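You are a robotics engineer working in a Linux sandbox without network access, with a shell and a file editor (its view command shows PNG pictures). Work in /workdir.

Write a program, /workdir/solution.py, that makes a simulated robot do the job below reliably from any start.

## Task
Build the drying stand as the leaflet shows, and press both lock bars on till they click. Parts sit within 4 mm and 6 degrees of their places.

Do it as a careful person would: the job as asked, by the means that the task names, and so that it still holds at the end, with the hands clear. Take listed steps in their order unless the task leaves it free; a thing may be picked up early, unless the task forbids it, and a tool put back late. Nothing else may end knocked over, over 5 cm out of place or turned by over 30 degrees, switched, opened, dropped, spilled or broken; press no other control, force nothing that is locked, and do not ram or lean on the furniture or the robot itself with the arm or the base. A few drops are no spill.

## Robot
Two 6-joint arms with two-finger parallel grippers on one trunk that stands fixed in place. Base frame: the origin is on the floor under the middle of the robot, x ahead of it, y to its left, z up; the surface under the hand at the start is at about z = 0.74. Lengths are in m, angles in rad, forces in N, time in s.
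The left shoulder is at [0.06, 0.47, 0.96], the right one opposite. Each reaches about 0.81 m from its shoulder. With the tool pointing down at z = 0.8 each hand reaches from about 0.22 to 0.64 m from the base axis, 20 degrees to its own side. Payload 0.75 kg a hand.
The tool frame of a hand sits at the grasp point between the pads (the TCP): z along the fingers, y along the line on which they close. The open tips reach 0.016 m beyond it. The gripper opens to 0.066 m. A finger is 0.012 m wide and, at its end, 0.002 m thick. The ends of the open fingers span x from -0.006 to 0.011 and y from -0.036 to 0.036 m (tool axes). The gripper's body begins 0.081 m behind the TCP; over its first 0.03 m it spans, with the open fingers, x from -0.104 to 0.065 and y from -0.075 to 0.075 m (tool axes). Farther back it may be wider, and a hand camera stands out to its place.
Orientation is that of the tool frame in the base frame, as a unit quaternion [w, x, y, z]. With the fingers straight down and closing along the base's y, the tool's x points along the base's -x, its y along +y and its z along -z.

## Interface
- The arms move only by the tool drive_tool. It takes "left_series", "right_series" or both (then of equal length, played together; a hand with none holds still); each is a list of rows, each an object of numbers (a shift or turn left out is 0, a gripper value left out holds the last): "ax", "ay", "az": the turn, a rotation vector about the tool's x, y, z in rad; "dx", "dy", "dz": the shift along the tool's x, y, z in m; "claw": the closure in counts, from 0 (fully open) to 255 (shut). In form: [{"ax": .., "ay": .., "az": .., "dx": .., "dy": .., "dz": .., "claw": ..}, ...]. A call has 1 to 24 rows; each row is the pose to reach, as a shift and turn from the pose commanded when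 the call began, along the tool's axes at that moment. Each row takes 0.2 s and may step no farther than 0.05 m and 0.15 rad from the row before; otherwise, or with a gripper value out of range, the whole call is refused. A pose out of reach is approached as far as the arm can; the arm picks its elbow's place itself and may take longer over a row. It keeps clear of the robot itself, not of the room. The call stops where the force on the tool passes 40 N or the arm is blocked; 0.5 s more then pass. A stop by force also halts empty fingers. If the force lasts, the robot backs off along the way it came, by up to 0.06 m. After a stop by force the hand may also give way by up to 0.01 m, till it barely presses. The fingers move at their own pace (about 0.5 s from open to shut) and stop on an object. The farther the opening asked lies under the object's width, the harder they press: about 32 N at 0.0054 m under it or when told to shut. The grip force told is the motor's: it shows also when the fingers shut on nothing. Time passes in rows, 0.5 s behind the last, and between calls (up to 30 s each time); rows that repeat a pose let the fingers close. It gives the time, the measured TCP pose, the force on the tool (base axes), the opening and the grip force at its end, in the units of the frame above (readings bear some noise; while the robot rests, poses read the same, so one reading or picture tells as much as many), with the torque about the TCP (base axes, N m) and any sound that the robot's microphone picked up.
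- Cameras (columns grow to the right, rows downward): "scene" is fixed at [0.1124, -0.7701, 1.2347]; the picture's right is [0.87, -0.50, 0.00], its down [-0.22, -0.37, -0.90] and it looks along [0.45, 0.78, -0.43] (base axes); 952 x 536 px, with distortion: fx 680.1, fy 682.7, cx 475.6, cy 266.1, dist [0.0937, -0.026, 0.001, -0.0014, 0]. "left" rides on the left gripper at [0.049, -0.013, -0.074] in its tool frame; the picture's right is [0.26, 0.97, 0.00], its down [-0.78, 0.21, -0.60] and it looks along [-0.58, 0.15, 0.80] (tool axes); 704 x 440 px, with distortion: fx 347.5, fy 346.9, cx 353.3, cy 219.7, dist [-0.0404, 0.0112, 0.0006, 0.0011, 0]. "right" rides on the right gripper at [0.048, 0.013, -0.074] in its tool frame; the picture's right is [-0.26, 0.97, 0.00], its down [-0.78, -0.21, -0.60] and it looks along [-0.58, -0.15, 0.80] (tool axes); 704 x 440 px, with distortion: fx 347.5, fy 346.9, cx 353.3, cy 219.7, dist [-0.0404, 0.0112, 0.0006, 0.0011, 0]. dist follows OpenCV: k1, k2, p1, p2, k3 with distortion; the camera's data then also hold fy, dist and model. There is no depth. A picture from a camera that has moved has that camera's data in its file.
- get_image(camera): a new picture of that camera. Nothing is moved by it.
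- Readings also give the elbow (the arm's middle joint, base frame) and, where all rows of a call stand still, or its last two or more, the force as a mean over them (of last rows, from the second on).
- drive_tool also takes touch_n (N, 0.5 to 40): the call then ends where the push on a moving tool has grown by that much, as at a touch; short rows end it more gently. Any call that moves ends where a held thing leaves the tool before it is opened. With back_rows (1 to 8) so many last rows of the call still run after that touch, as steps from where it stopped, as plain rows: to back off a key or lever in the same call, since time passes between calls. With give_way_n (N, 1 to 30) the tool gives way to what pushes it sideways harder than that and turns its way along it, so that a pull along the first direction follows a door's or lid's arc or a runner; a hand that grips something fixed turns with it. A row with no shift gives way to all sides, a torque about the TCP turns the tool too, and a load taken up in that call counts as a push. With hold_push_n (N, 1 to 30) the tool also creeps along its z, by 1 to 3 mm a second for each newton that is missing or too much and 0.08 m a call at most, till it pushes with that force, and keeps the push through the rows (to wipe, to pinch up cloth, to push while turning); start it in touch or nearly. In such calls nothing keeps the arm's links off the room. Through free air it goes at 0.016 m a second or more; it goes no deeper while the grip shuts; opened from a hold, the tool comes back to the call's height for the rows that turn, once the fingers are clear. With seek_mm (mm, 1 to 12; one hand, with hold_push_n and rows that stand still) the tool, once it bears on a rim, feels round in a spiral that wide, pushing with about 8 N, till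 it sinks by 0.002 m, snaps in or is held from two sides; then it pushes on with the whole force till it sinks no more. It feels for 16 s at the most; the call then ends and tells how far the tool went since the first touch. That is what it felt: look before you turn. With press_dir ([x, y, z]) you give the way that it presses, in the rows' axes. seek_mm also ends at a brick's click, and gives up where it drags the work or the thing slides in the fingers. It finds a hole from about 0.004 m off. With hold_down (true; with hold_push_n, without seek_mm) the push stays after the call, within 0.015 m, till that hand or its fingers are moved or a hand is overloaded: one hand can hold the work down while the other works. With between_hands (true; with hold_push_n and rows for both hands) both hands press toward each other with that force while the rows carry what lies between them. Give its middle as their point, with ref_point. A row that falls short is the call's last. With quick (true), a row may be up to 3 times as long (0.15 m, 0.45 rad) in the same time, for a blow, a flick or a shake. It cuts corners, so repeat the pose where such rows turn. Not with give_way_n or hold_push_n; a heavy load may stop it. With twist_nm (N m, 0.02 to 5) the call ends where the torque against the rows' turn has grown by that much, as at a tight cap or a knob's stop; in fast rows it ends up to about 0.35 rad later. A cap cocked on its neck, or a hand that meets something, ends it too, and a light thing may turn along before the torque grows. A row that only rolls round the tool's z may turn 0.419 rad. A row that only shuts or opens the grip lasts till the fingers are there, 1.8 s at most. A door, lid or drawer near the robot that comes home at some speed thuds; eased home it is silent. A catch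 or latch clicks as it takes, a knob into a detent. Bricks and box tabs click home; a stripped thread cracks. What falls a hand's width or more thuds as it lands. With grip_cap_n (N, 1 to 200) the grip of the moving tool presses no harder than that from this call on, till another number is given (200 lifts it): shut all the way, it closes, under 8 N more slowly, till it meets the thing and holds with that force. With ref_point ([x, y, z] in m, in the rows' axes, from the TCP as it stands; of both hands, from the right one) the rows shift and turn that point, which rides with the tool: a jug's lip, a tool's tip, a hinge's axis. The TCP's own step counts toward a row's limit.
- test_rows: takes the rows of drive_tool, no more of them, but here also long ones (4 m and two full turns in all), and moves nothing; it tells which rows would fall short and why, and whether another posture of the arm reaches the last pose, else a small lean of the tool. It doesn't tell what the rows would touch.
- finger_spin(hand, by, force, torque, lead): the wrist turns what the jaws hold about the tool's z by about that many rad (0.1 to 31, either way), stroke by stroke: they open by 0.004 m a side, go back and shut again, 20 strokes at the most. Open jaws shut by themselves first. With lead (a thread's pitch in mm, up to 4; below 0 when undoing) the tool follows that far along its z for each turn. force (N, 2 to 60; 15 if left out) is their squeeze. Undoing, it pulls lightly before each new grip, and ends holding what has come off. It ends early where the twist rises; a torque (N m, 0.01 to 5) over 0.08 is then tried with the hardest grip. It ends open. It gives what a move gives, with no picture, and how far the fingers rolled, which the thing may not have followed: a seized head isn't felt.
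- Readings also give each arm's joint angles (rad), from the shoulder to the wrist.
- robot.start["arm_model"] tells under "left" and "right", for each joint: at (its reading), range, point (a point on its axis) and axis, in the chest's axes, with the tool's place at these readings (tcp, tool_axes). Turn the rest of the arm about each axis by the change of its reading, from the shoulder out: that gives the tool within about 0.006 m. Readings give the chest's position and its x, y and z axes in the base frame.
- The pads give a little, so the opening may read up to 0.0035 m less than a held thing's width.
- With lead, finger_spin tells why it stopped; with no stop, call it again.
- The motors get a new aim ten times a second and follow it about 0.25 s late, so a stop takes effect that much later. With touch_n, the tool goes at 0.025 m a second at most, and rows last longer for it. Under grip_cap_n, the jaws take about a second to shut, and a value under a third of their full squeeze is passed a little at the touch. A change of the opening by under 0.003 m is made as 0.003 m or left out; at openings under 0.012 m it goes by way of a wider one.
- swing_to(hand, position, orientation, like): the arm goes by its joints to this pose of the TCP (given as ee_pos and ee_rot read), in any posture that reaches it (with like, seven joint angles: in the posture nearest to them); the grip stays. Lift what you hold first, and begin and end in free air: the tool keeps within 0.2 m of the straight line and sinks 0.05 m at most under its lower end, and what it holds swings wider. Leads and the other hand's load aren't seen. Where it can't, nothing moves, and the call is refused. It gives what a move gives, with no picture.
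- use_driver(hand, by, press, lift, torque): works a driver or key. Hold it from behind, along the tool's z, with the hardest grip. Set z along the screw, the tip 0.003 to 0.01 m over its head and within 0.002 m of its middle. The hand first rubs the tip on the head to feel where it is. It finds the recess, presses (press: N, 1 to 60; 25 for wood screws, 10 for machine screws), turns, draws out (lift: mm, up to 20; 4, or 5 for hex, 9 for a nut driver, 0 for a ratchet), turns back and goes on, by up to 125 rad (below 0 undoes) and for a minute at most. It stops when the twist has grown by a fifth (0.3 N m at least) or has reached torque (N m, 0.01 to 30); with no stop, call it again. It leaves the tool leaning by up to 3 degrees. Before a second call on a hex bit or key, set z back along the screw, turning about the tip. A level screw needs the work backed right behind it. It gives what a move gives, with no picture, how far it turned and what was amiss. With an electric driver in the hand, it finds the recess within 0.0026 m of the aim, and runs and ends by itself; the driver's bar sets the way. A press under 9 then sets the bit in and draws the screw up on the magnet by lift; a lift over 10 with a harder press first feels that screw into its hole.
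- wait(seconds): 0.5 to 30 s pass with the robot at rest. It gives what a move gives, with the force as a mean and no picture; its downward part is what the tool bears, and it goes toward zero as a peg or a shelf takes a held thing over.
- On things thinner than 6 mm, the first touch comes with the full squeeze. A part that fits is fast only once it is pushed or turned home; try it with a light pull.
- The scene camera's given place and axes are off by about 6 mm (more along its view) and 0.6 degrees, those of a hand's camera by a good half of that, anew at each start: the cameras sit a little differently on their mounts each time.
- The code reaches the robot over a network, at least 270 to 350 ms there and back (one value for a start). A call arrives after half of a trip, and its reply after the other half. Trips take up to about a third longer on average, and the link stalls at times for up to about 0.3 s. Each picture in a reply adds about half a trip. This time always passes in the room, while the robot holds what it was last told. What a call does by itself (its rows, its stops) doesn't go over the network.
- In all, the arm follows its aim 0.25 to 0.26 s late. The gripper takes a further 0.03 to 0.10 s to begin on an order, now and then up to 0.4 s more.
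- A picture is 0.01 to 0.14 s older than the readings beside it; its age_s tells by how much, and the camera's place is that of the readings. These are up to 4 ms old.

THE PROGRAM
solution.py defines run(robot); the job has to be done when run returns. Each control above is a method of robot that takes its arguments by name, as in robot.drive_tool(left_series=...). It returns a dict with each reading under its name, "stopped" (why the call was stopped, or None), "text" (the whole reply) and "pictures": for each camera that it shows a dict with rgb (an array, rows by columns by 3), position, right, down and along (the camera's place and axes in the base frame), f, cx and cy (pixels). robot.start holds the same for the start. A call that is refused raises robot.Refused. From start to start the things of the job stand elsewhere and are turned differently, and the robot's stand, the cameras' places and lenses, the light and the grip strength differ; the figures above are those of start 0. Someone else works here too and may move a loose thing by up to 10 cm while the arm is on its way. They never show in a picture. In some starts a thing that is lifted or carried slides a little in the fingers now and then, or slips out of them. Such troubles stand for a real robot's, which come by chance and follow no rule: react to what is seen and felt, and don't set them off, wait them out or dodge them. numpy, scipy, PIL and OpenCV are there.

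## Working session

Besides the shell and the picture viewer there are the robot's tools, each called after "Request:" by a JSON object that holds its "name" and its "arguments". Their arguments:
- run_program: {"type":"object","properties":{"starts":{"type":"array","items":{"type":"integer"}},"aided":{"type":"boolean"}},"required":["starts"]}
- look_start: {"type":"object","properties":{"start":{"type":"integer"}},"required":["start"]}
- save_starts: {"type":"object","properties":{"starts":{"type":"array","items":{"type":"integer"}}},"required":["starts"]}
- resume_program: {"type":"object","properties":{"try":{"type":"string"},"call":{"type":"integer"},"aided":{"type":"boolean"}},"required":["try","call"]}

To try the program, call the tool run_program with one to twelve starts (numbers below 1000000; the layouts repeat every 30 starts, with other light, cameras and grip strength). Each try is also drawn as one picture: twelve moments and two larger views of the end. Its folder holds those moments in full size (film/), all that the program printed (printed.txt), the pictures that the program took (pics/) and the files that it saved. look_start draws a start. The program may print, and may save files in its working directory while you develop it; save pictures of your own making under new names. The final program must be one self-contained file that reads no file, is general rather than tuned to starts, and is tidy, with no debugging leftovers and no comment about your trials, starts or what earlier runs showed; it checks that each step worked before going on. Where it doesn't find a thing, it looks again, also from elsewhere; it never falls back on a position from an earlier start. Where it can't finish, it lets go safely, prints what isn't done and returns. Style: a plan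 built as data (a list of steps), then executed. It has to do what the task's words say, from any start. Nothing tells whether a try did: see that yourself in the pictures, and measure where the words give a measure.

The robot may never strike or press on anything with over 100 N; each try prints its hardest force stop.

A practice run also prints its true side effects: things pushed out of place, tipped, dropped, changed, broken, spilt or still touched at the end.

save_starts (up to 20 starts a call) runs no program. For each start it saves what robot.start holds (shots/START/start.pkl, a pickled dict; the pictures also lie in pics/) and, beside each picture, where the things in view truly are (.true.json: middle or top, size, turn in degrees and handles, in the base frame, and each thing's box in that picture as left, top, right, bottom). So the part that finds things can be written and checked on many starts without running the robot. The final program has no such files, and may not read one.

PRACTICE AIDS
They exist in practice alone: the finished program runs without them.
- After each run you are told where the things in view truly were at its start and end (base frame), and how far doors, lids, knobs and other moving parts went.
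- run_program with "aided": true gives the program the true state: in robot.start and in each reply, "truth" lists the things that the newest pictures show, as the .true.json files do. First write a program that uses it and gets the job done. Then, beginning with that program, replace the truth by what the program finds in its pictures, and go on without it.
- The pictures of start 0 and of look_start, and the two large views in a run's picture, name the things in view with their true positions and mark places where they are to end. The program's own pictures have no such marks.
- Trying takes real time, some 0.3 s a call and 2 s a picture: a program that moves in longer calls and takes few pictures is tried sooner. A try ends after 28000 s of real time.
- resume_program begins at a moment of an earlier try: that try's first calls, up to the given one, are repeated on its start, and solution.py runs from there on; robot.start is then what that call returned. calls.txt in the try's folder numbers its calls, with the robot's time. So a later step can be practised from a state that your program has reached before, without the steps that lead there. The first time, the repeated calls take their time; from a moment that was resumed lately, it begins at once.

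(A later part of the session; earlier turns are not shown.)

```bash
cd /workdir; sed -n 1,520p solution.py
```

```text
"""Builds the drying stand: tray, two uprights, four rails, two lock bars.

The poses of the parts, the cameras and the arms' reading errors are kept in
one Kalman filter that is fed by matching the parts' outlines to pictures.
The job is a list of steps (PLAN, at the end); each step is looked at before
it is done and checked afterwards.
"""
import collections
import itertools

import cv2
import numpy as np
from scipy.spatial import ConvexHull
from scipy.spatial.distance import cdist
from scipy.spatial.transform import Rotation

cv2.setNumThreads(1)

MM = 0.001
DEG = np.pi / 180
TABLE_Z = 0.74
UP = np.array([0.0, 0.0, 1.0])
IDENTITY = np.eye(4)


# --------------------------------------------------------------------------
# Poses (4 x 4 matrices, or stacks of them) and twists (shift, turn)
# --------------------------------------------------------------------------

def shift(x=0.0, y=0.0, z=0.0):
    pose = np.zeros(np.broadcast(x, y, z).shape + (4, 4)) + IDENTITY
    pose[..., 0, 3], pose[..., 1, 3], pose[..., 2, 3] = x, y, z
    return pose


def turn(axis, angle):
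    i, j = {"x": (1, 2), "y": (2, 0), "z": (0, 1)}[axis]
    pose = np.zeros(np.shape(angle) + (4, 4)) + IDENTITY
    pose[..., i, i] = pose[..., j, j] = np.cos(angle)
    pose[..., j, i] = np.sin(angle)
    pose[..., i, j] = -pose[..., j, i]
    return pose


def invert(pose):
    inverse = pose.copy()
    inverse[..., :3, :3] = pose[..., :3, :3].swapaxes(-1, -2)
    inverse[..., :3, 3:] = -inverse[..., :3, :3] @ pose[..., :3, 3:]
    return inverse


def products(*factors):
    """All products of one pose from each factor, as one stack of poses."""
    poses = IDENTITY[None]
    for factor in factors:
        poses = (poses[:, None] @ np.reshape(factor, (-1, 4, 4))).reshape(-1, 4, 4)
    return poses


def batches(array, size=10000):
    return np.array_split(array, 1 + len(array) // size)


def degrees(*values):
    return np.radians(np.hstack(values))


def from_twist(twist):
    pose = shift(*twist[:3])
    pose[:3, :3] = cv2.Rodrigues(np.array(twist[3:], float))[0]
    return pose


def to_twist(pose):
    return np.r_[pose[:3, 3], cv2.Rodrigues(pose[:3, :3].copy())[0].ravel()]


def apply(pose, points):
    if pose.ndim > 2:
        rows = pose[..., :3, :].reshape(-1, 4)
        return (rows[:, :3] @ np.transpose(points) + rows[:, 3:]).reshape(*pose.shape[:-2], 3, len(points)).swapaxes(-1, -2)
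    return np.asarray(points, float) @ pose[:3, :3].T + pose[:3, 3]


def adjoint(pose):
    """Maps a twist in the pose's own axes to one about the world's origin."""
    out = np.zeros((6, 6))
    out[:3, :3] = out[3:, 3:] = pose[:3, :3]
    out[:3, 3:] = np.cross(pose[:3, 3], pose[:3, :3].T).T
    return out


def between(start, end, share):
    return start @ from_twist(share * to_twist(invert(start) @ end))


def apart(one, other):
    """Distance and angle between two poses."""
    twist = to_twist(invert(one) @ other)
    return np.linalg.norm(twist[:3]), np.linalg.norm(twist[3:])


def heading(pose, axis=0):
    return np.arctan2(pose[1, axis], pose[0, axis])


def wrap(angle):
    return (angle + np.pi) % (2 * np.pi) - np.pi


def unit(vectors):
    return vectors / (np.linalg.norm(vectors, axis=-1, keepdims=True) + 1e-12)


def dot(one, other):
    return (one * other).sum(-1)


def step(value):
    return 0.5 + 0.5 * np.tanh(0.5 * value)


def spread(shifts, turns):
    """Covariance of a twist from its deviations in mm and degrees."""
    return np.diag(np.r_[np.ones(3) * shifts * MM, np.ones(3) * turns * DEG] ** 2)


def own_axes(pose, covariance):
    """A twist's covariance, given along the world's axes, along the pose's."""
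    both = np.kron(np.eye(2), pose[:3, :3])
    return both.T @ covariance @ both


# --------------------------------------------------------------------------
# The parts' shapes
# --------------------------------------------------------------------------

BOARD = np.array([390, 560, 6]) * MM
BASE = np.array([240, 132, 24]) * MM
TRAY = np.array([160, 110, 14]) * MM
HANDLE = np.array([40, 10, 28]) * MM
BAR = np.array([16, 130, 14]) * MM
SLOT_X = 100 * MM
SLOT_DEPTH = 18 * MM
RECESS_DEPTH = 5 * MM
UPRIGHT_THICK = 12 * MM
STEM_WIDTH = 44 * MM
UPRIGHT_TOP = 158 * MM
PEG_HEIGHT = 7 * MM
NOTCH_Z = 144 * MM
NOTCH_Y = np.array([-48, -16, 16, 48]) * MM
RAIL_RADIUS = 5 * MM
KNOB_RADIUS = 8 * MM
SAMPLE_STEP = 1.5 * MM
PROBE_STEP = 12 * MM


def rectangle(length, width, radius=0.0):
    """Counter-clockwise outline, with rounded corners if a radius is given."""
    points = []
    for quarter, signs in enumerate([(1, 1), (-1, 1), (-1, -1), (1, -1)]):
        centre = np.multiply(signs, [length / 2 - radius, width / 2 - radius])
        for angle in (quarter + np.linspace(0, 1, 4 if radius else 1)) * np.pi / 2:
            points.append(centre + radius * np.array([np.cos(angle), np.sin(angle)]))
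    return np.array(points)


def lift(outline, height):
    return np.c_[outline, np.full(len(outline), height)]


def along(start, end, spacing=SAMPLE_STEP):
    count = max(1, round(np.linalg.norm(end - start) / spacing))
    return start + np.outer((np.arange(count) + 0.5) / count, end - start)


def thinning_rank(count):
    """Numbers in [0, 1) such that those below any bound lie evenly spread."""
    return np.arange(count) * 0.6180339887 % 1


class Shape:
    """Edge samples, rods and convex solids of a rigid thing, in its own axes.

    An edge sample holds its point, its tangent, the normals of the two faces
    that meet there and a vector across each of these faces.
    """

    def __init__(self, colour=None, margin=0.0):
        self.colour = colour
        self.margin = margin
        self.edges = np.zeros((0, 6, 3))
        self.is_rim = np.zeros(0, bool)
        self.rods, self.solids = [], []
        self.planes = np.zeros((0, 12, 4))
        self.vertices = np.zeros((0, 3))
        self.probes = np.zeros((0, 3))
        self.middle, self.half, self.radius = np.zeros(3), np.zeros(3), 0.0

    def edge(self, start, end, normals, across, rim=False):
        rest = [unit(end - start), *normals, *across]
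        samples = np.array([[point, *rest] for point in along(start, end)])
        self.edges = np.concatenate([self.edges, samples])
        self.is_rim = np.r_[self.is_rim, np.full(len(samples), rim)]

    def solid(self, points):
        self.solids.append(points)
        hull = ConvexHull(points)
        planes = hull.equations.round(6)
        self.planes = np.concatenate([self.planes, [np.resize(np.unique(planes, axis=0), (12, 4))]])
        self.vertices = np.concatenate([self.vertices, points])
        self.middle = (self.vertices.min(0) + self.vertices.max(0)) / 2
        self.half = self.vertices.max(0) - self.middle
        self.radius = np.linalg.norm(self.vertices - self.middle, axis=1).max()
        probes = [self.probes, points]
        for face, neighbours in enumerate(hull.neighbors):
            for corner, other in enumerate(neighbours):
                if face < other and (planes[face] != planes[other]).any():
                    start, end = points[np.delete(hull.simplices[face], corner)]
                    count = int(min(np.linalg.norm(end - start) / PROBE_STEP, 12))
                    probes.append(np.linspace(start, end, count + 2)[1:-1])
        self.probes = np.concatenate(probes)
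        return self

    def box(self, xs, ys, zs, frame=IDENTITY):
        """A solid between bounds given in mm."""
        return self.solid(apply(frame, np.array(list(itertools.product(xs, ys, zs))) * MM))

    def distance(self, points):
        """A lower bound of the points' distances to the solids; negative within."""
        return (self.planes[..., :3] @ points.T + self.planes[..., 3:]).max(1).min(0)

    def beside(self, points, distance):
        """Which points lie within a distance of the box around the shape."""
        within = np.abs(points - self.middle) < self.half + distance
        return within[..., 0] & within[..., 1] & within[..., 2]

    def slab(self, outline, low, high, frame=IDENTITY):
        return self.solid(apply(frame, np.r_[lift(outline, low), lift(outline, high)]))

    def prism(self, outline, low, high, frame=IDENTITY):
        axis = frame[:3, 2]
        rise = axis * (high - low)
        ring = apply(frame, lift(outline, low))
        for before, start, end in zip(np.roll(ring, 1, 0), ring, np.roll(ring, -1, 0)):
            out, out_before = unit(np.cross([end - start, start - before], axis))
            across = -out * min(30 * MM, np.ptp(ring @ out))
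            self.edge(start, end, (-axis, out), (across, rise))
            self.edge(start + rise, end + rise, (axis, out), (across, -rise))
            if out @ out_before < 0.75:
                self.edge(start, start + rise, (out_before, out), (before - start, end - start))
        return self

    def block(self, size, radius=0.0, low=0.0):
        self.prism(rectangle(*size[:2], radius), low, size[2])
        return self.slab(rectangle(*size[:2], radius)[[0, 3, 4, 7, 8, 11, 12, 15] if radius else ...], low, size[2])

    def pocket(self, outline, height, depth):
        ring = lift(outline, height)
        for start, end in zip(ring, np.roll(ring, -1, 0)):
            out = unit(np.cross(end - start, UP))
            self.edge(start, end, (UP, -out), (out * 10 * MM, -UP * depth), rim=True)

    def rod(self, start, end, radius):
        """A cylinder along x."""
        self.rods.append((start, end, radius))
        angles = np.arange(8) * np.pi / 4
        return self.slab(radius * np.c_[np.cos(angles), np.sin(angles)], start, end, turn("y", np.pi / 2))

    def outline(self, eye):
        """The edges that face an eye, as columns: point, tangent, vector across
        the face within, across the face beyond, difference of their normals,
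        whether the shape ends there, and a rank for thinning."""
        point, tangent, normal_a, normal_b, across_a, across_b = self.edges.transpose(1, 0, 2)
        sees_a, sees_b = dot(normal_a, eye - point) > 0, dot(normal_b, eye - point) > 0
        both = (sees_a & sees_b)[:, None]
        columns = [point, tangent, np.where(sees_a[:, None], across_a, across_b), across_b * both,
                   np.where(self.is_rim[:, None], normal_a, (normal_a - normal_b) * both),
                   ~both[:, 0] & ~self.is_rim, thinning_rank(len(point))]
        parts = [[column[sees_a | sees_b] for column in columns]]
        axis = np.array([1.0, 0.0, 0.0])
        radial = eye * [0, 1, 1]
        toward, side = unit(radial), unit(np.cross(axis, radial))
        for start, end, radius in self.rods:
            near = min(radius / (np.linalg.norm(radial) + 1e-9), 0.9)
            lines = []
            for sign in (1, -1):
                out = radius * (near * toward + sign * np.sqrt(1 - near ** 2) * side)
                lines.append((along(axis * start, axis * end) + out, axis, -2 * out))
            if start * end > 0:
                tip = max(start, end, key=abs)
                bulge = -toward if (eye[0] - tip) * tip > 0 else toward
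                for angle in np.linspace(-0.9, 0.9, 9):
                    out = np.cos(angle) * bulge + np.sin(angle) * side
                    rim = axis * tip + (radius - 1.0 * MM) * out
                    lines.append((rim[None], np.cross(axis, out), -axis * np.sign(tip) * (end - start)))
            for points, direction, across in lines:
                zero = np.zeros_like(points)
                parts.append([points, zero + direction, zero + across, zero, zero,
                              np.ones(len(points), bool), thinning_rank(len(points))])
        return [np.concatenate(column) for column in zip(*parts)]


def base_shape():
    shape = Shape("wood").block(BASE, 8 * MM)
    for side in (1, -1):
        shape.pocket(rectangle(13 * MM, 45 * MM) + [side * SLOT_X, 0], BASE[2], SLOT_DEPTH)
    return shape


def tray_shape():
    shape = Shape("teal").block(TRAY, 8 * MM)
    return shape.slab(rectangle(*HANDLE[:2]), 0, HANDLE[2])


def upright_shape():
    half = [(22, 0), (22, 106), (65, 130), (65, 158)]
    for notch in (48, 16):
        half += [(notch + 8, 158), (notch + 5.5, 155), (notch + 5.5, 144),
                 (notch - 5.5, 144), (notch - 5.5, 155), (notch - 8, 158)]
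    frame = turn("y", np.pi / 2) @ turn("z", np.pi / 2)
    faces = (-UPRIGHT_THICK / 2, UPRIGHT_THICK / 2, frame)

    def mirrored(points):
        return np.r_[points, np.multiply(points, [-1, 1])[::-1]] * MM

    shape = Shape("white").prism(mirrored(half), *faces)
    shape.slab(mirrored(half[:2]), *faces).slab(mirrored(half[1:3] + [(65, 144)]), *faces)
    for middle, width in [(0, 21), (32, 21), (-32, 21), (59.25, 11.5), (-59.25, 11.5)]:
        shape.slab((rectangle(width, 14) + [middle, 150]) * MM, *faces)
    return shape


def rail_shape():
    shape = Shape("wood").rod(-110 * MM, 110 * MM, RAIL_RADIUS)
    return shape.rod(110 * MM, 122 * MM, KNOB_RADIUS).rod(-122 * MM, -110 * MM, KNOB_RADIUS)


def board_shape():
    faces = (rectangle(*BOARD[:2]), -BOARD[2], 0.0)
    return Shape("grey").prism(*faces).slab(*faces)


def cradles_shape():
    """The two rows of blocks on the board that the rails come in."""
    return Shape(margin=4 * MM).box((-94, -82), (143, 273), (0, 12)).box((42, 54), (143, 273), (0, 12))


def finger_shape(side):
    """One finger in the tool's axes, as it stands with the gripper shut."""
    flip = np.array([1, side, 1]) * MM
    tip_front, tip_back, tip_outer = np.array([(7.5, 0.8, 16), (-2.5, 0.8, 16), (7.5, 1.1, 16)]) * flip
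    back, outer = np.array([(-20, 5.07, -40), (19.3, 24.5, -40)]) * flip
    shape = Shape("dark", margin=1.5 * MM)
    pad, ahead, wide = np.array([0.0, -side, 0.0]), np.array([1.0, 0.0, 0.0]), 10 * MM
    shape.edge(tip_front, tip_back, (pad, UP), (-UP * wide, -pad * wide))
    shape.edge(tip_back, 0.3 * tip_back + 0.7 * back, (pad, -ahead), (ahead * wide, -pad * wide))
    shape.edge(tip_outer, 0.4 * tip_outer + 0.6 * outer, (ahead, UP), (pad * wide, -ahead * wide))
    shape.solid(np.array([(7.5, 0.8, 16), (-2.5, 0.8, 16), (7.5, 2, 16), (-2.5, 2, 16),
                          (20, 2, -43), (-21, 5, -43), (20, 25, -43), (-21, 25, -43)]) * flip)
    knuckle = [(20, -43), (28, -49), (32, -56), (31, -63), (20, -82), (-20, -82), (-21, -43)]
    return shape.solid(np.array([(x, y, z) for x, z in knuckle for y in (3, 25)]) * flip)


def hand_shape(mount):
    """The gripper's body, with its camera and the bracket on its back, in the tool's axes."""
    shape = Shape(margin=4 * MM).box((-35, 40), (-71, 71), (-105, -79)).box((-35, 35), (-35, 35), (-225, -105))
    shape.box((-13, 13), (-13, 13), (-20, 0), mount)
    return shape.box((-22, 55), (-22, 22), (-30, 1), shift(-82.5 * MM, 0, -104.5 * MM) @ turn("y", 25 * DEG))


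def link_shapes():
    return [Shape(margin=8 * MM).box(xs, (-35, 35), (-30, 320)) for xs in [(-70, 30), (-28, 28)]]


def trunk_shape():
    shape = Shape(margin=5 * MM).box((-300, 185), (-600, 600), (0, 835))
    return shape.box((0, 125), (405, 535), (835, 1000)).box((0, 125), (-535, -405), (835, 1000))


def surroundings_shape():
    """The table, and the room left to the leaflet behind the board and to what lies beside it."""
    shape = Shape().box((-300, 700), (-900, 900), (-200, -6))
    shape.box((-150, 400), (360, 900), (-6, 62)).box((-150, 400), (-900, -420), (-6, 60))
    leaflet = [(222, -6), (380, 275), (700, 275), (700, -6)]
    return shape.solid(np.array([(x, y, z) for x, z in leaflet for y in (-400, 400)]) * MM)


SHAPES = {"base": base_shape(), "tray": tray_shape(), "upright": upright_shape(), "rail": rail_shape(),
          "bar": Shape("teal").block(BAR), "board": board_shape()}


# --------------------------------------------------------------------------
# The filter: a tree of frames with uncertain poses
# --------------------------------------------------------------------------

class Belief:
    """Mean and covariance of all frames' deviations from their nominal poses."""

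    def __init__(self):
        self.mean = np.zeros(0)
        self.cov = np.zeros((0, 0))

    @property
    def state(self):
        return self.mean.copy(), self.cov.copy()

    @state.setter
    def state(self, state):
        self.mean, self.cov = state[0].copy(), state[1].copy()

    def extend(self, covariance):
        count = len(covariance)
        block = slice(len(self.mean), len(self.mean) + count)
        self.mean = np.pad(self.mean, (0, count))
        self.cov = np.pad(self.cov, (0, count))
        self.cov[block, block] = covariance
        return block

    def substitute(self, block, rows):
        """Makes a block's errors the given linear function of all errors."""
        change = np.eye(len(self.mean))
        change[block] = rows
        self.cov = change @ self.cov @ change.T

    def measure(self, rows, misses, variances):
        gain = self.cov @ rows.T @ np.linalg.inv(rows @ self.cov @ rows.T + np.diag(variances))
        self.mean = self.mean + gain @ misses
        self.cov = self.cov - gain @ rows @ self.cov
        self.cov = (self.cov + self.cov.T) / 2


class Frame:
    """A frame in its parent (or the world): nominal pose times an estimated twist."""

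    def __init__(self, belief, nominal, covariance=np.zeros((0, 0)), parent=None, shape=None):
        self.belief = belief
        self.nominal = nominal
        self.parent = parent
        self.shape = shape
        self.block = belief.extend(covariance)
        self.basis = np.eye(6, len(covariance))

    @property
    def local(self):
        return self.nominal @ from_twist(self.basis @ self.belief.mean[self.block])

    @property
    def pose(self):
        return self.parent.pose @ self.local if self.parent else self.local

    def jacobian(self):
        """The frame's twist about the world's origin for each entry of the belief."""
        rows = self.parent.jacobian() if self.parent else np.zeros((6, len(self.belief.mean)))
        rows[:, self.block] += adjoint(self.pose) @ self.basis
        return rows

    def rows(self, other=None):
        """The same along its own axes, against another frame."""
        return adjoint(invert(self.pose)) @ (self.jacobian() - (other.jacobian() if other else 0))

    def doubt(self, other=None):
        rows = self.rows(other)
        return rows @ self.belief.cov @ rows.T

    def attach(self, parent):
        """Rides with another parent from now on."""
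        pose = self.pose
        self.belief.substitute(self.block, self.rows(parent))
        self.parent = parent
        self.put(pose)

    def put(self, pose, covariance=None):
        """Sets the pose; with a covariance, all that was known of it is forgotten."""
        self.nominal = invert(self.parent.pose) @ pose if self.parent else pose
        self.belief.mean[self.block] = 0
        if covariance is not None:
            self.belief.substitute(self.block, 0)
            self.loosen(covariance)

    def loosen(self, covariance):
        self.belief.cov[self.block, self.block] += covariance


# --------------------------------------------------------------------------
# Pictures, and matching outlines to them
# --------------------------------------------------------------------------

COLOUR_AXES = np.array([[0.4, 0.4, 0.2], [1.2, -1.2, 0.0], [0.5, 0.5, -1.0]], np.float32)
BOARD_TINT = np.array([0.86, 1.0, 1.11])


class Picture:
    """A picture with its lens, its camera's frame and how well each pixel fits each colour."""

    def __init__(self, data, camera):
        self.camera = camera
        self.focal = np.array([data["f"], data.get("fy", data["f"])])
        self.centre = np.array([data["cx"], data["cy"]])
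        self.dist = np.array(data.get("dist", np.zeros(5)), float)
        self.rgb = cv2.GaussianBlur(np.asarray(data["rgb"], np.float32), (0, 0), 0.7)
        self.size = np.array(self.rgb.shape[1::-1])
        self.colours = {}

    def classify(self, grey):
        """Colour maps, balanced by the colour that the board has in this picture."""
        balanced = self.rgb * (80 * BOARD_TINT / grey).astype(np.float32)
        red, green, blue = cv2.split(balanced)
        high, low = np.maximum(np.maximum(red, green), blue), np.minimum(np.minimum(red, green), blue)
        teal = step(((green - red) / (green + 15) - np.interp(green, [90, 170], [0.27, 0.14]).astype(np.float32)) / 0.025)
        warmth = (red - blue) / (high + 15)
        neutral = step((0.14 - (high - low) / (high + 1)) / 0.02)
        self.colours = {
            "teal": teal,
            "wood": step((warmth - 0.22) / 0.04) * step(((red - green) / (red + 15) - 0.06) / 0.02),
            "white": neutral * step((low - 105) / 8),
            "shaded white": neutral * (0.65 * step((low - 52) / 5) + 0.35 * step((low - 105) / 8)),
            "grey": step((-0.06 - warmth) / 0.025) * (1 - teal) * step((high - 45) / 5) * step((140 - high) / 8),
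            "dark": step((52 - high) / 5) * step((16 - high + low) / 3),
        }
```

```bash
cd /workdir/dev; sed -n 38,228p src/d_vision.py; cat src/e_kin.py
```

```text
    def likeness(self, thing):
        """The colour map that best tells a thing from what is around it."""
        if thing.parent and thing.shape is SHAPES["upright"]:
            return self.colours["shaded white"]
        if thing.parent or thing.shape is not SHAPES["rail"]:
            return self.colours[thing.shape.colour]
        distance = np.linalg.norm(thing.pose[:3, 3] - self.camera.pose[:3, 3])
        width = int(1.3 ** np.ceil(np.log(5 * RAIL_RADIUS * self.focal[0] / distance) / np.log(1.3)))
        if width not in self.colours:
            self.colours[width] = self.colours["wood"] * (0.25 + 0.75 * ridges(self.rgb[..., 0].copy(), width))
        return self.colours[width]

    def project(self, points):
        """Pixels of world points, and their depths."""
        seen = apply(invert(self.camera.pose), points)
        depth = seen[..., 2]
        x, y = np.moveaxis(seen[..., :2] / np.maximum(depth, 1e-3)[..., None], -1, 0)
        k1, k2, p1, p2, k3 = self.dist
        square = np.minimum(x * x + y * y, 2.0)
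        radial = 1 + square * (k1 + square * (k2 + square * k3))
        bent = np.stack([x * radial + 2 * p1 * x * y + p2 * (square + 2 * x * x),
                         y * radial + p1 * (square + 2 * y * y) + 2 * p2 * x * y], -1)
        return bent * self.focal + self.centre, depth

    def slopes(self, points):
        """Pixels of world points, and how they change as the points shift."""
        pixels, depth = self.project(points[:, None] + np.r_[np.zeros((1, 3)), np.eye(3) * 1e-5])
        return pixels[:, 0], (pixels[:, 1:] - pixels[:, :1]).transpose(0, 2, 1) / 1e-5, depth[:, 0]

    def holds(self, pixels, border=4):
        return ((pixels > border) & (pixels < self.size - 1 - border)).all(-1)


def sample(image, pixels):
    """Interpolated values at a two-dimensional array of pixels; zero outside."""
    return cv2.remap(image, np.clip(pixels, -9, 9999).astype(np.float32), None, cv2.INTER_LINEAR)


def ridges(light, width):
    """How clearly each pixel is part of a bright strip that is under this wide."""
    rise = cv2.morphologyEx(light, cv2.MORPH_TOPHAT, np.ones((width | 1,) * 2, np.uint8))
    return np.clip(rise / (light + 10) / 0.15, 0, 1)


def hidden(points, eye, things):
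    """Which points have a solid between them and the eye."""
    blocked = np.zeros(len(points), bool)
    for thing in things:
        shape, into = thing.shape, invert(thing.pose)
        starts, end = apply(into, points), apply(into, eye)
        passes = np.linalg.norm(np.cross(unit(starts - end), shape.middle - end), axis=1)
        near = ~blocked & (passes < shape.radius + shape.margin)
        if not near.any():
            continue
        normals, offsets = shape.planes[..., :3], shape.planes[..., 3] - shape.margin + 0.3 * MM
        first = np.tensordot(starts[near], normals, (1, 2)) + offsets
        rate = normals @ end + offsets - first
        share = -first / np.where(np.abs(rate) < 1e-9, 1e-9, rate)
        enter = np.where(rate <= -1e-9, share, 0).max(-1)
        leave = np.where(rate > -1e-9, share, 1).min(-1)
        blocked[near] = (np.maximum(enter, 0) < np.minimum(leave, 1)).any(-1)
    return blocked


class Sighting:
    """The edges of one thing that one picture should show."""

    def __init__(self, picture, thing, solids, border=4, spacing=4.0):
        self.picture, self.thing, self.colour = picture, thing, picture.likeness(thing)
        pose, eye = thing.pose, picture.camera.pose[:3, 3]
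        point, tangent, within, beyond, shade, ends, rank = thing.shape.outline(apply(invert(pose), eye))
        pixels, slopes, depth = picture.slopes(apply(pose, point))
        slopes = slopes @ pose[:3, :3]
        run = np.einsum("nij,nj->ni", slopes, tangent)
        across = np.einsum("ni,nij->nj", unit(run[:, ::-1] * [1, -1]), slopes)
        width_in, width_out = np.abs(dot(across, within)), np.abs(dot(across, beyond))
        keep = (depth > 10 * MM) & picture.holds(pixels, border)
        keep &= rank * spacing < np.linalg.norm(run, axis=1) * SAMPLE_STEP
        keep &= np.maximum(width_in, width_out) > 3.0
        others = [solid for solid in solids if solid is not thing] + ([] if thing.shape.margin else [thing])
        keep[keep] = ~hidden(apply(pose, point[keep]), eye, others)
        # A face seen edge-on merges with its neighbour's edge.
        sliver = np.where(beyond.any(1), np.minimum(width_in, width_out), np.inf) <= 3.0
        swap = (sliver & (width_out > width_in))[:, None]
        self.points, self.tangents = point[keep], tangent[keep]
        self.within = np.where(swap, beyond, within)[keep]
        self.ends = (ends | sliver)[keep]
        self.brighter = np.where(sliver, 0, shade @ pose[2, :3])[keep]
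        self.trust = np.where(sliver, 1 / (1 + 0.3 * np.minimum(width_in, width_out) ** 2), 1)[keep]
        self.found = np.zeros(len(self.points))

    def __len__(self):
        return len(self.points)

    def lay_out(self):
        """Pixels, outward normals and pixel motion for a twist in the thing's axes."""
        pose = self.thing.pose
        pixels, slopes, _ = self.picture.slopes(apply(pose, self.points))
        slopes = slopes @ pose[:3, :3]
        normals = unit(np.einsum("nij,nj->ni", slopes, self.tangents)[:, ::-1] * [1, -1])
        normals *= -np.sign(np.einsum("ni,nij,nj->n", normals, slopes, self.within))[:, None]
        return pixels, normals, np.concatenate([slopes, np.cross(self.points[:, None], slopes)], -1)

    def match(self, width):
        """Looks across each edge sample, about a width of pixels far, for the edge.
        Gives the information matrix and vector for the thing's twist."""
        pixels, normals, motion = self.lay_out()
        reach = int(np.ceil(2.5 * width)) + 3
        offsets = np.arange(-reach, reach + 1.0)
        line = pixels[:, None] + offsets[None, :, None] * normals[:, None]
        side = (normals[:, ::-1] * [1.3, -1.3])[:, None]
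        rgb = sum(sample(self.picture.rgb, line + k * side) for k in (-1, 0, 1)) / 3
        colour = sample(self.colour, line)
        change = (rgb[:, 2:] - rgb[:, :-2]) @ COLOUR_AXES.T
        strength = np.linalg.norm(change, axis=-1)
        before, middle, after = strength[:, :-2], strength[:, 1:-1], strength[:, 2:]
        peak = (middle >= before) & (middle > after) & self.picture.holds(line[:, 2:-2], 2)
        place = offsets[2:-2] + np.clip(0.5 * (after - before) / (2 * middle - before - after + 1e-6), -0.5, 0.5)
        contrast = middle / (rgb[:, 2:-2].mean(-1) + 30)
        inside, outside = colour[:, :-4], colour[:, 4:]
        darkens = change[:, 1:-1, 0] * self.brighter[:, None] < 0.25 * middle
        fits = np.where(self.ends[:, None], (0.15 + 0.85 * inside) * (1 - 0.7 * outside),
                        (0.15 + 0.85 * np.maximum(inside, outside)) * np.where(darkens, 1, 0.1))
        quality = peak * fits * contrast ** 3 / (contrast ** 3 + 0.1 ** 3)
        score = quality * np.exp(-0.5 * (place / width) ** 2)
        rows = np.arange(len(self))
        best = (score * np.sqrt(contrast)).argmax(1)
        miss, score = place[rows, best], score[rows, best]
        self.found = score / (score + 0.12)
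        weight = self.found * self.trust * np.minimum(contrast[rows, best] / 0.2, 1) / max(width, 1.2) ** 2
        # The last column lets a bright or dark outline swell as a whole.
        slope = np.c_[np.einsum("ni,nij->nj", normals, motion), np.where(self.ends, 1, np.sign(self.brighter.round(1)))]
        matrix, vector = slope.T @ (slope * weight[:, None]), slope.T @ (weight * miss)
        swell = matrix[:6, 6] / (matrix[6, 6] + 1 / 0.35 ** 2)
        matrix, vector = matrix[:6, :6] - np.outer(swell, matrix[6, :6]), vector[:6] - swell * vector[6]
        # Errors that all samples share do not average out.
        damping = 1 / (1 + weight.sum() / 60)
        return matrix * damping, vector * damping


def search(belief, sightings, rows, rng):
    """Moves the belief, along what the given rows leave open, to where the
    colours within and beyond the outlines agree best with the pictures."""
    covariance = rows @ belief.cov @ rows.T + 1e-12 * np.eye(len(rows))
    modes = belief.cov @ rows.T @ np.linalg.inv(np.linalg.cholesky(covariance)).T
    layers = []
    for sighting in sightings:
        pixels, normals, motion = (array[sighting.ends] for array in sighting.lay_out())
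        if len(pixels) > 5:
            pick = slice(None, None, 1 + len(pixels) // 90)
            moves = motion[pick] @ sighting.thing.rows(sighting.picture.camera) @ modes
            layers.append((sighting.colour, pixels[pick], normals[pick], moves))
    if not layers:
        return
    moves = np.concatenate([layer[3].reshape(-1, len(rows)) for layer in layers])
    best, scatter = np.zeros(len(rows)), np.eye(len(rows)) * 1.5
    for count in [1500] + [400] * 7:
        width = np.sqrt(dot(moves @ scatter, moves).mean())
        if width < 2.0:
            break
        tries = rng.multivariate_normal(best, scatter, count, method="cholesky")
        tries[0] = best
        score = -0.5 * dot(tries, tries)
        for colour, pixels, normals, motion in layers:
            moved = pixels + np.tensordot(tries, motion, (1, 2))
            for gap in (2.0, np.clip(0.5 * width, 3.0, 9.0)):
                within, beyond = sample(colour, moved - gap * normals), sample(colour, moved + gap * normals)
                score += 0.5 * (within * (1.2 - beyond) - 0.2 * beyond).sum(1)
        elite = tries[np.argsort(-score)[:25]]
        best, scatter = elite[0], np.cov(elite.T) * 1.2 + 1e-9 * np.eye(len(rows))
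    seen = np.linalg.inv(np.eye(len(rows)) + moves.T @ moves / len(moves) * 10)
    belief.mean = belief.mean + modes @ best
    belief.cov = belief.cov - modes @ (np.eye(len(rows)) - seen) @ modes.T


def refine(belief, prior, sightings, widths):
    """Iterated Kalman update from a prior (mean, covariance) by the edges."""
    mean, covariance = prior
    posterior = covariance
    for width in widths:
        matrix, vector = np.zeros_like(covariance), np.zeros_like(mean)
        for sighting in sightings:
            part, pull = sighting.match(width)
            rows = sighting.thing.rows(sighting.picture.camera)
            matrix += rows.T @ part @ rows
            vector += rows.T @ pull
        posterior = np.linalg.solve(np.eye(len(mean)) + covariance @ matrix, covariance)
        belief.mean = mean + posterior @ (vector + matrix @ (belief.mean - mean))
    belief.cov = (posterior + posterior.T) / 2


# --------------------------------------------------------------------------
# The arms' geometry and reading errors
# --------------------------------------------------------------------------

UPPER_ARM, FOREARM, WRIST_TO_TCP = 0.30585, 0.3, 0.1997
ELBOW_CRANK = 0.19595
JOINT_LOW = np.array([-3.05, -1.81, 0.035, -3.05, -1.83, -2.96])
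JOINT_HIGH = np.array([3.05, 1.22, 3.1, 3.05, 2.19, 2.96])
WIDEST_GAP = 66 * MM
TIP = shift(2.5 * MM, 0, 16 * MM)
DOWN = turn("y", np.pi)
WORK_MIDDLE = shift(0.4, 0, 0.9)


def camera_pose(position, right, along):
    pose = shift(*position)
    forward = unit(np.array(along, float))
    down = unit(np.cross(forward, right))
    pose[:3, :3] = np.c_[np.cross(down, forward), down, forward]
    return pose


def stretch(span):
    """The strain of having the wrist this far from the shoulder."""
    return np.interp(span, [0.52, 0.565, 0.592, 0.6], [0, 0.5, 3, 9], right=np.inf)


class Chain:
    """Kinematics of one arm, elbow up and wrist bent forward; side is 1 on the right."""

    def __init__(self, side):
        self.side = side
        self.shoulder = np.array([0.06, -0.47 * side, 0.96])

    def links(self, joints):
        """Poses of the upper arm, the forearm, the wrist and the tool."""
        waist, shoulder, elbow, roll, bend, spin = np.moveaxis(joints, -1, 0)
        upper = shift(*self.shoulder) @ turn("z", self.side * waist) @ turn("y", shoulder + ELBOW_CRANK)
        fore = upper @ shift(z=UPPER_ARM) @ turn("y", elbow - ELBOW_CRANK)
        wrist = fore @ shift(z=FOREARM) @ turn("z", self.side * roll) @ turn("y", bend)
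        return upper, fore, wrist, wrist @ shift(z=WRIST_TO_TCP) @ turn("z", self.side * spin)

    def tool(self, joints):
        return self.links(joints)[3]

    def axes(self, joints):
        upper, fore, wrist, tool = (link[:3] for link in self.links(joints))
        points = np.array([upper[:, 3]] * 2 + [fore[:, 3]] + [wrist[:, 3]] * 3 + [tool[:, 3]])
        return points, np.array([self.side * UP, upper[:, 1], upper[:, 1],
                                 self.side * fore[:, 2], wrist[:, 1], self.side * tool[:, 2]])

    def jacobian(self, joints):
        """Motion of the TCP along the world's axes for each joint."""
        points, axes = self.axes(joints)
        return np.r_[np.cross(axes, points[6] - points[:6]).T, axes.T]

    def load(self, joints):
        """Torques of the arm's own weight."""
        points, axes = self.axes(joints)
        torques = np.zeros(6)
        for mass, link, share in [(1.6, 2, 0.65), (1.5, 3, 0.65), (1.4, 6, 0.4)]:
            centre = points[link - 1] + share * (points[link] - points[link - 1])
            torques[:link] += dot(np.cross(centre - points[:link], -9.81 * mass * UP), axes[:link])
        return torques

    def solve(self, poses):
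        """Joint angles for tool poses, and their strain: infinite where out of reach."""
        x, y, z = np.moveaxis(poses[..., :3, 3] - WRIST_TO_TCP * poses[..., :3, 2] - self.shoulder, -1, 0)
        span, slope = np.sqrt(x * x + y * y + z * z), np.arctan2(np.hypot(x, y), z)
        inner, outer = (np.arccos(np.clip((near ** 2 + span ** 2 - far ** 2) / (2 * near * span), -1, 1))
                        for near, far in [(UPPER_ARM, FOREARM), (FOREARM, UPPER_ARM)])
        rest = turn("y", -slope - outer) @ turn("z", -np.arctan2(y, x)) @ poses
        bend = np.arccos(np.clip(rest[..., 2, 2], -1, 1))
        joints = np.stack([self.side * np.arctan2(y, x), slope - inner - ELBOW_CRANK, inner + outer + ELBOW_CRANK,
                           self.side * np.arctan2(rest[..., 1, 2], rest[..., 0, 2]), bend,
                           self.side * np.arctan2(rest[..., 2, 1], -rest[..., 2, 0])], -1)
        room = np.minimum(joints - JOINT_LOW, JOINT_HIGH - joints).min(-1)
        strain = stretch(span) + np.interp(bend, [0.15, 0.35, 0.7], [3, 0.5, 0]) + np.interp(room, [0.05, 0.3], [3, 0])
        return joints, np.where((bend > 0.15) & (room > 0.05), strain, np.inf)


class Linkage(Frame):
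    """The tool's frame in the arm's root; its unknowns are the joints' reading errors."""

    def __init__(self, belief, chain, root):
        super().__init__(belief, invert(root.nominal), np.eye(6) * 0.03 ** 2, root)
        self.chain = chain
        self.joints = np.zeros(6)
        self.cached = None, None

    @property
    def errors(self):
        return self.belief.mean[self.block]

    @property
    def local(self):
        joints = self.joints + self.errors
        if self.cached[0] != joints.tobytes():
            self.cached = joints.tobytes(), self.nominal @ self.chain.tool(joints)
        return self.cached[1]

    def read(self, joints):
        self.joints = joints
        into_tool = np.kron(np.eye(2), self.local[:3, :3].T)
        self.basis = into_tool @ self.chain.jacobian(joints + self.errors)


class ArmModel:
    """Where an arm's links, fingers and camera truly are, given its readings."""

    WOBBLE = spread(0.7, 0.15)

    def __init__(self, belief, name):
        side = 1 if name == "right" else -1
        self.name, self.belief, self.chain = name, belief, Chain(side)
        self.root = Frame(belief, WORK_MIDDLE, spread(20, 1.7))
        self.linkage = Linkage(belief, self.chain, self.root)
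        mount = camera_pose([0.0483, side * 0.013, -0.0738], [-side * 0.2564, 0.9666, 0], [-0.5762, -side * 0.153, 0.8028])
        self.flange = Frame(belief, IDENTITY, spread(1.0, 0.3), self.linkage)
        self.hand = Frame(belief, IDENTITY, self.WOBBLE, self.flange, hand_shape(mount))
        self.camera = Frame(belief, mount, spread(np.array([2.5, 2.5, 3.5]), 0.3), self.hand)
        self.fingers = [Frame(belief, IDENTITY, parent=self.hand, shape=finger_shape(sign)) for sign in (1, -1)]
        self.links = [Frame(belief, IDENTITY, parent=self.root, shape=shape) for shape in link_shapes()]
        self.bodies = [*self.links, self.hand, *self.fingers]
        self.gap = WIDEST_GAP
        # Over the table, the errors of root and joints nearly cancel at the fingertips.
        self.linkage.read(self.chain.solve(shift(0.4, -0.15 * side, 0.87) @ DOWN)[0])
        belief.measure(self.hand.rows()[:3], np.zeros(3), np.full(3, (6 * MM) ** 2))

    @property
    def joints(self):
        return self.linkage.joints

    @property
    def shoulder(self):
        return apply(self.root.pose @ self.linkage.nominal, self.chain.shoulder)

    def set_joints(self, joints):
        """Takes a reading; what the error model leaves out fades with the way travelled."""
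        kept = np.exp(-np.linalg.norm(joints - self.joints) / 1.0)
        block = self.hand.block
        self.belief.mean[block] *= kept
        self.belief.cov[block] *= kept
        self.belief.cov[:, block] *= kept
        self.hand.loosen((1 - kept ** 2) * self.WOBBLE)
        self.linkage.read(joints)
        for link, pose in zip(self.links, self.chain.links(joints + self.linkage.errors)):
            link.nominal = self.linkage.nominal @ pose

    def set_gap(self, gap):
        self.gap = gap
        for finger, sign in zip(self.fingers, (1, -1)):
            finger.nominal = shift(y=sign * gap / 2)

    def solve(self, poses):
        """The readings at which the hand truly has these poses, and their strain."""
        tools = poses @ invert(self.flange.local @ self.hand.local)
        joints, strain = self.chain.solve(self.root.nominal @ invert(self.root.pose) @ tools)
        return joints - self.linkage.errors, strain

    def poses(self, joints, gap):
        """True poses of the arm's bodies at these readings."""
        root = self.root.pose @ self.linkage.nominal
        upper, fore, _, tool = (root @ link for link in self.chain.links(joints + self.linkage.errors))
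        hand = tool @ (self.flange.local @ self.hand.local)
        return [upper, fore, hand, hand @ shift(y=gap / 2), hand @ shift(y=-gap / 2)]
```

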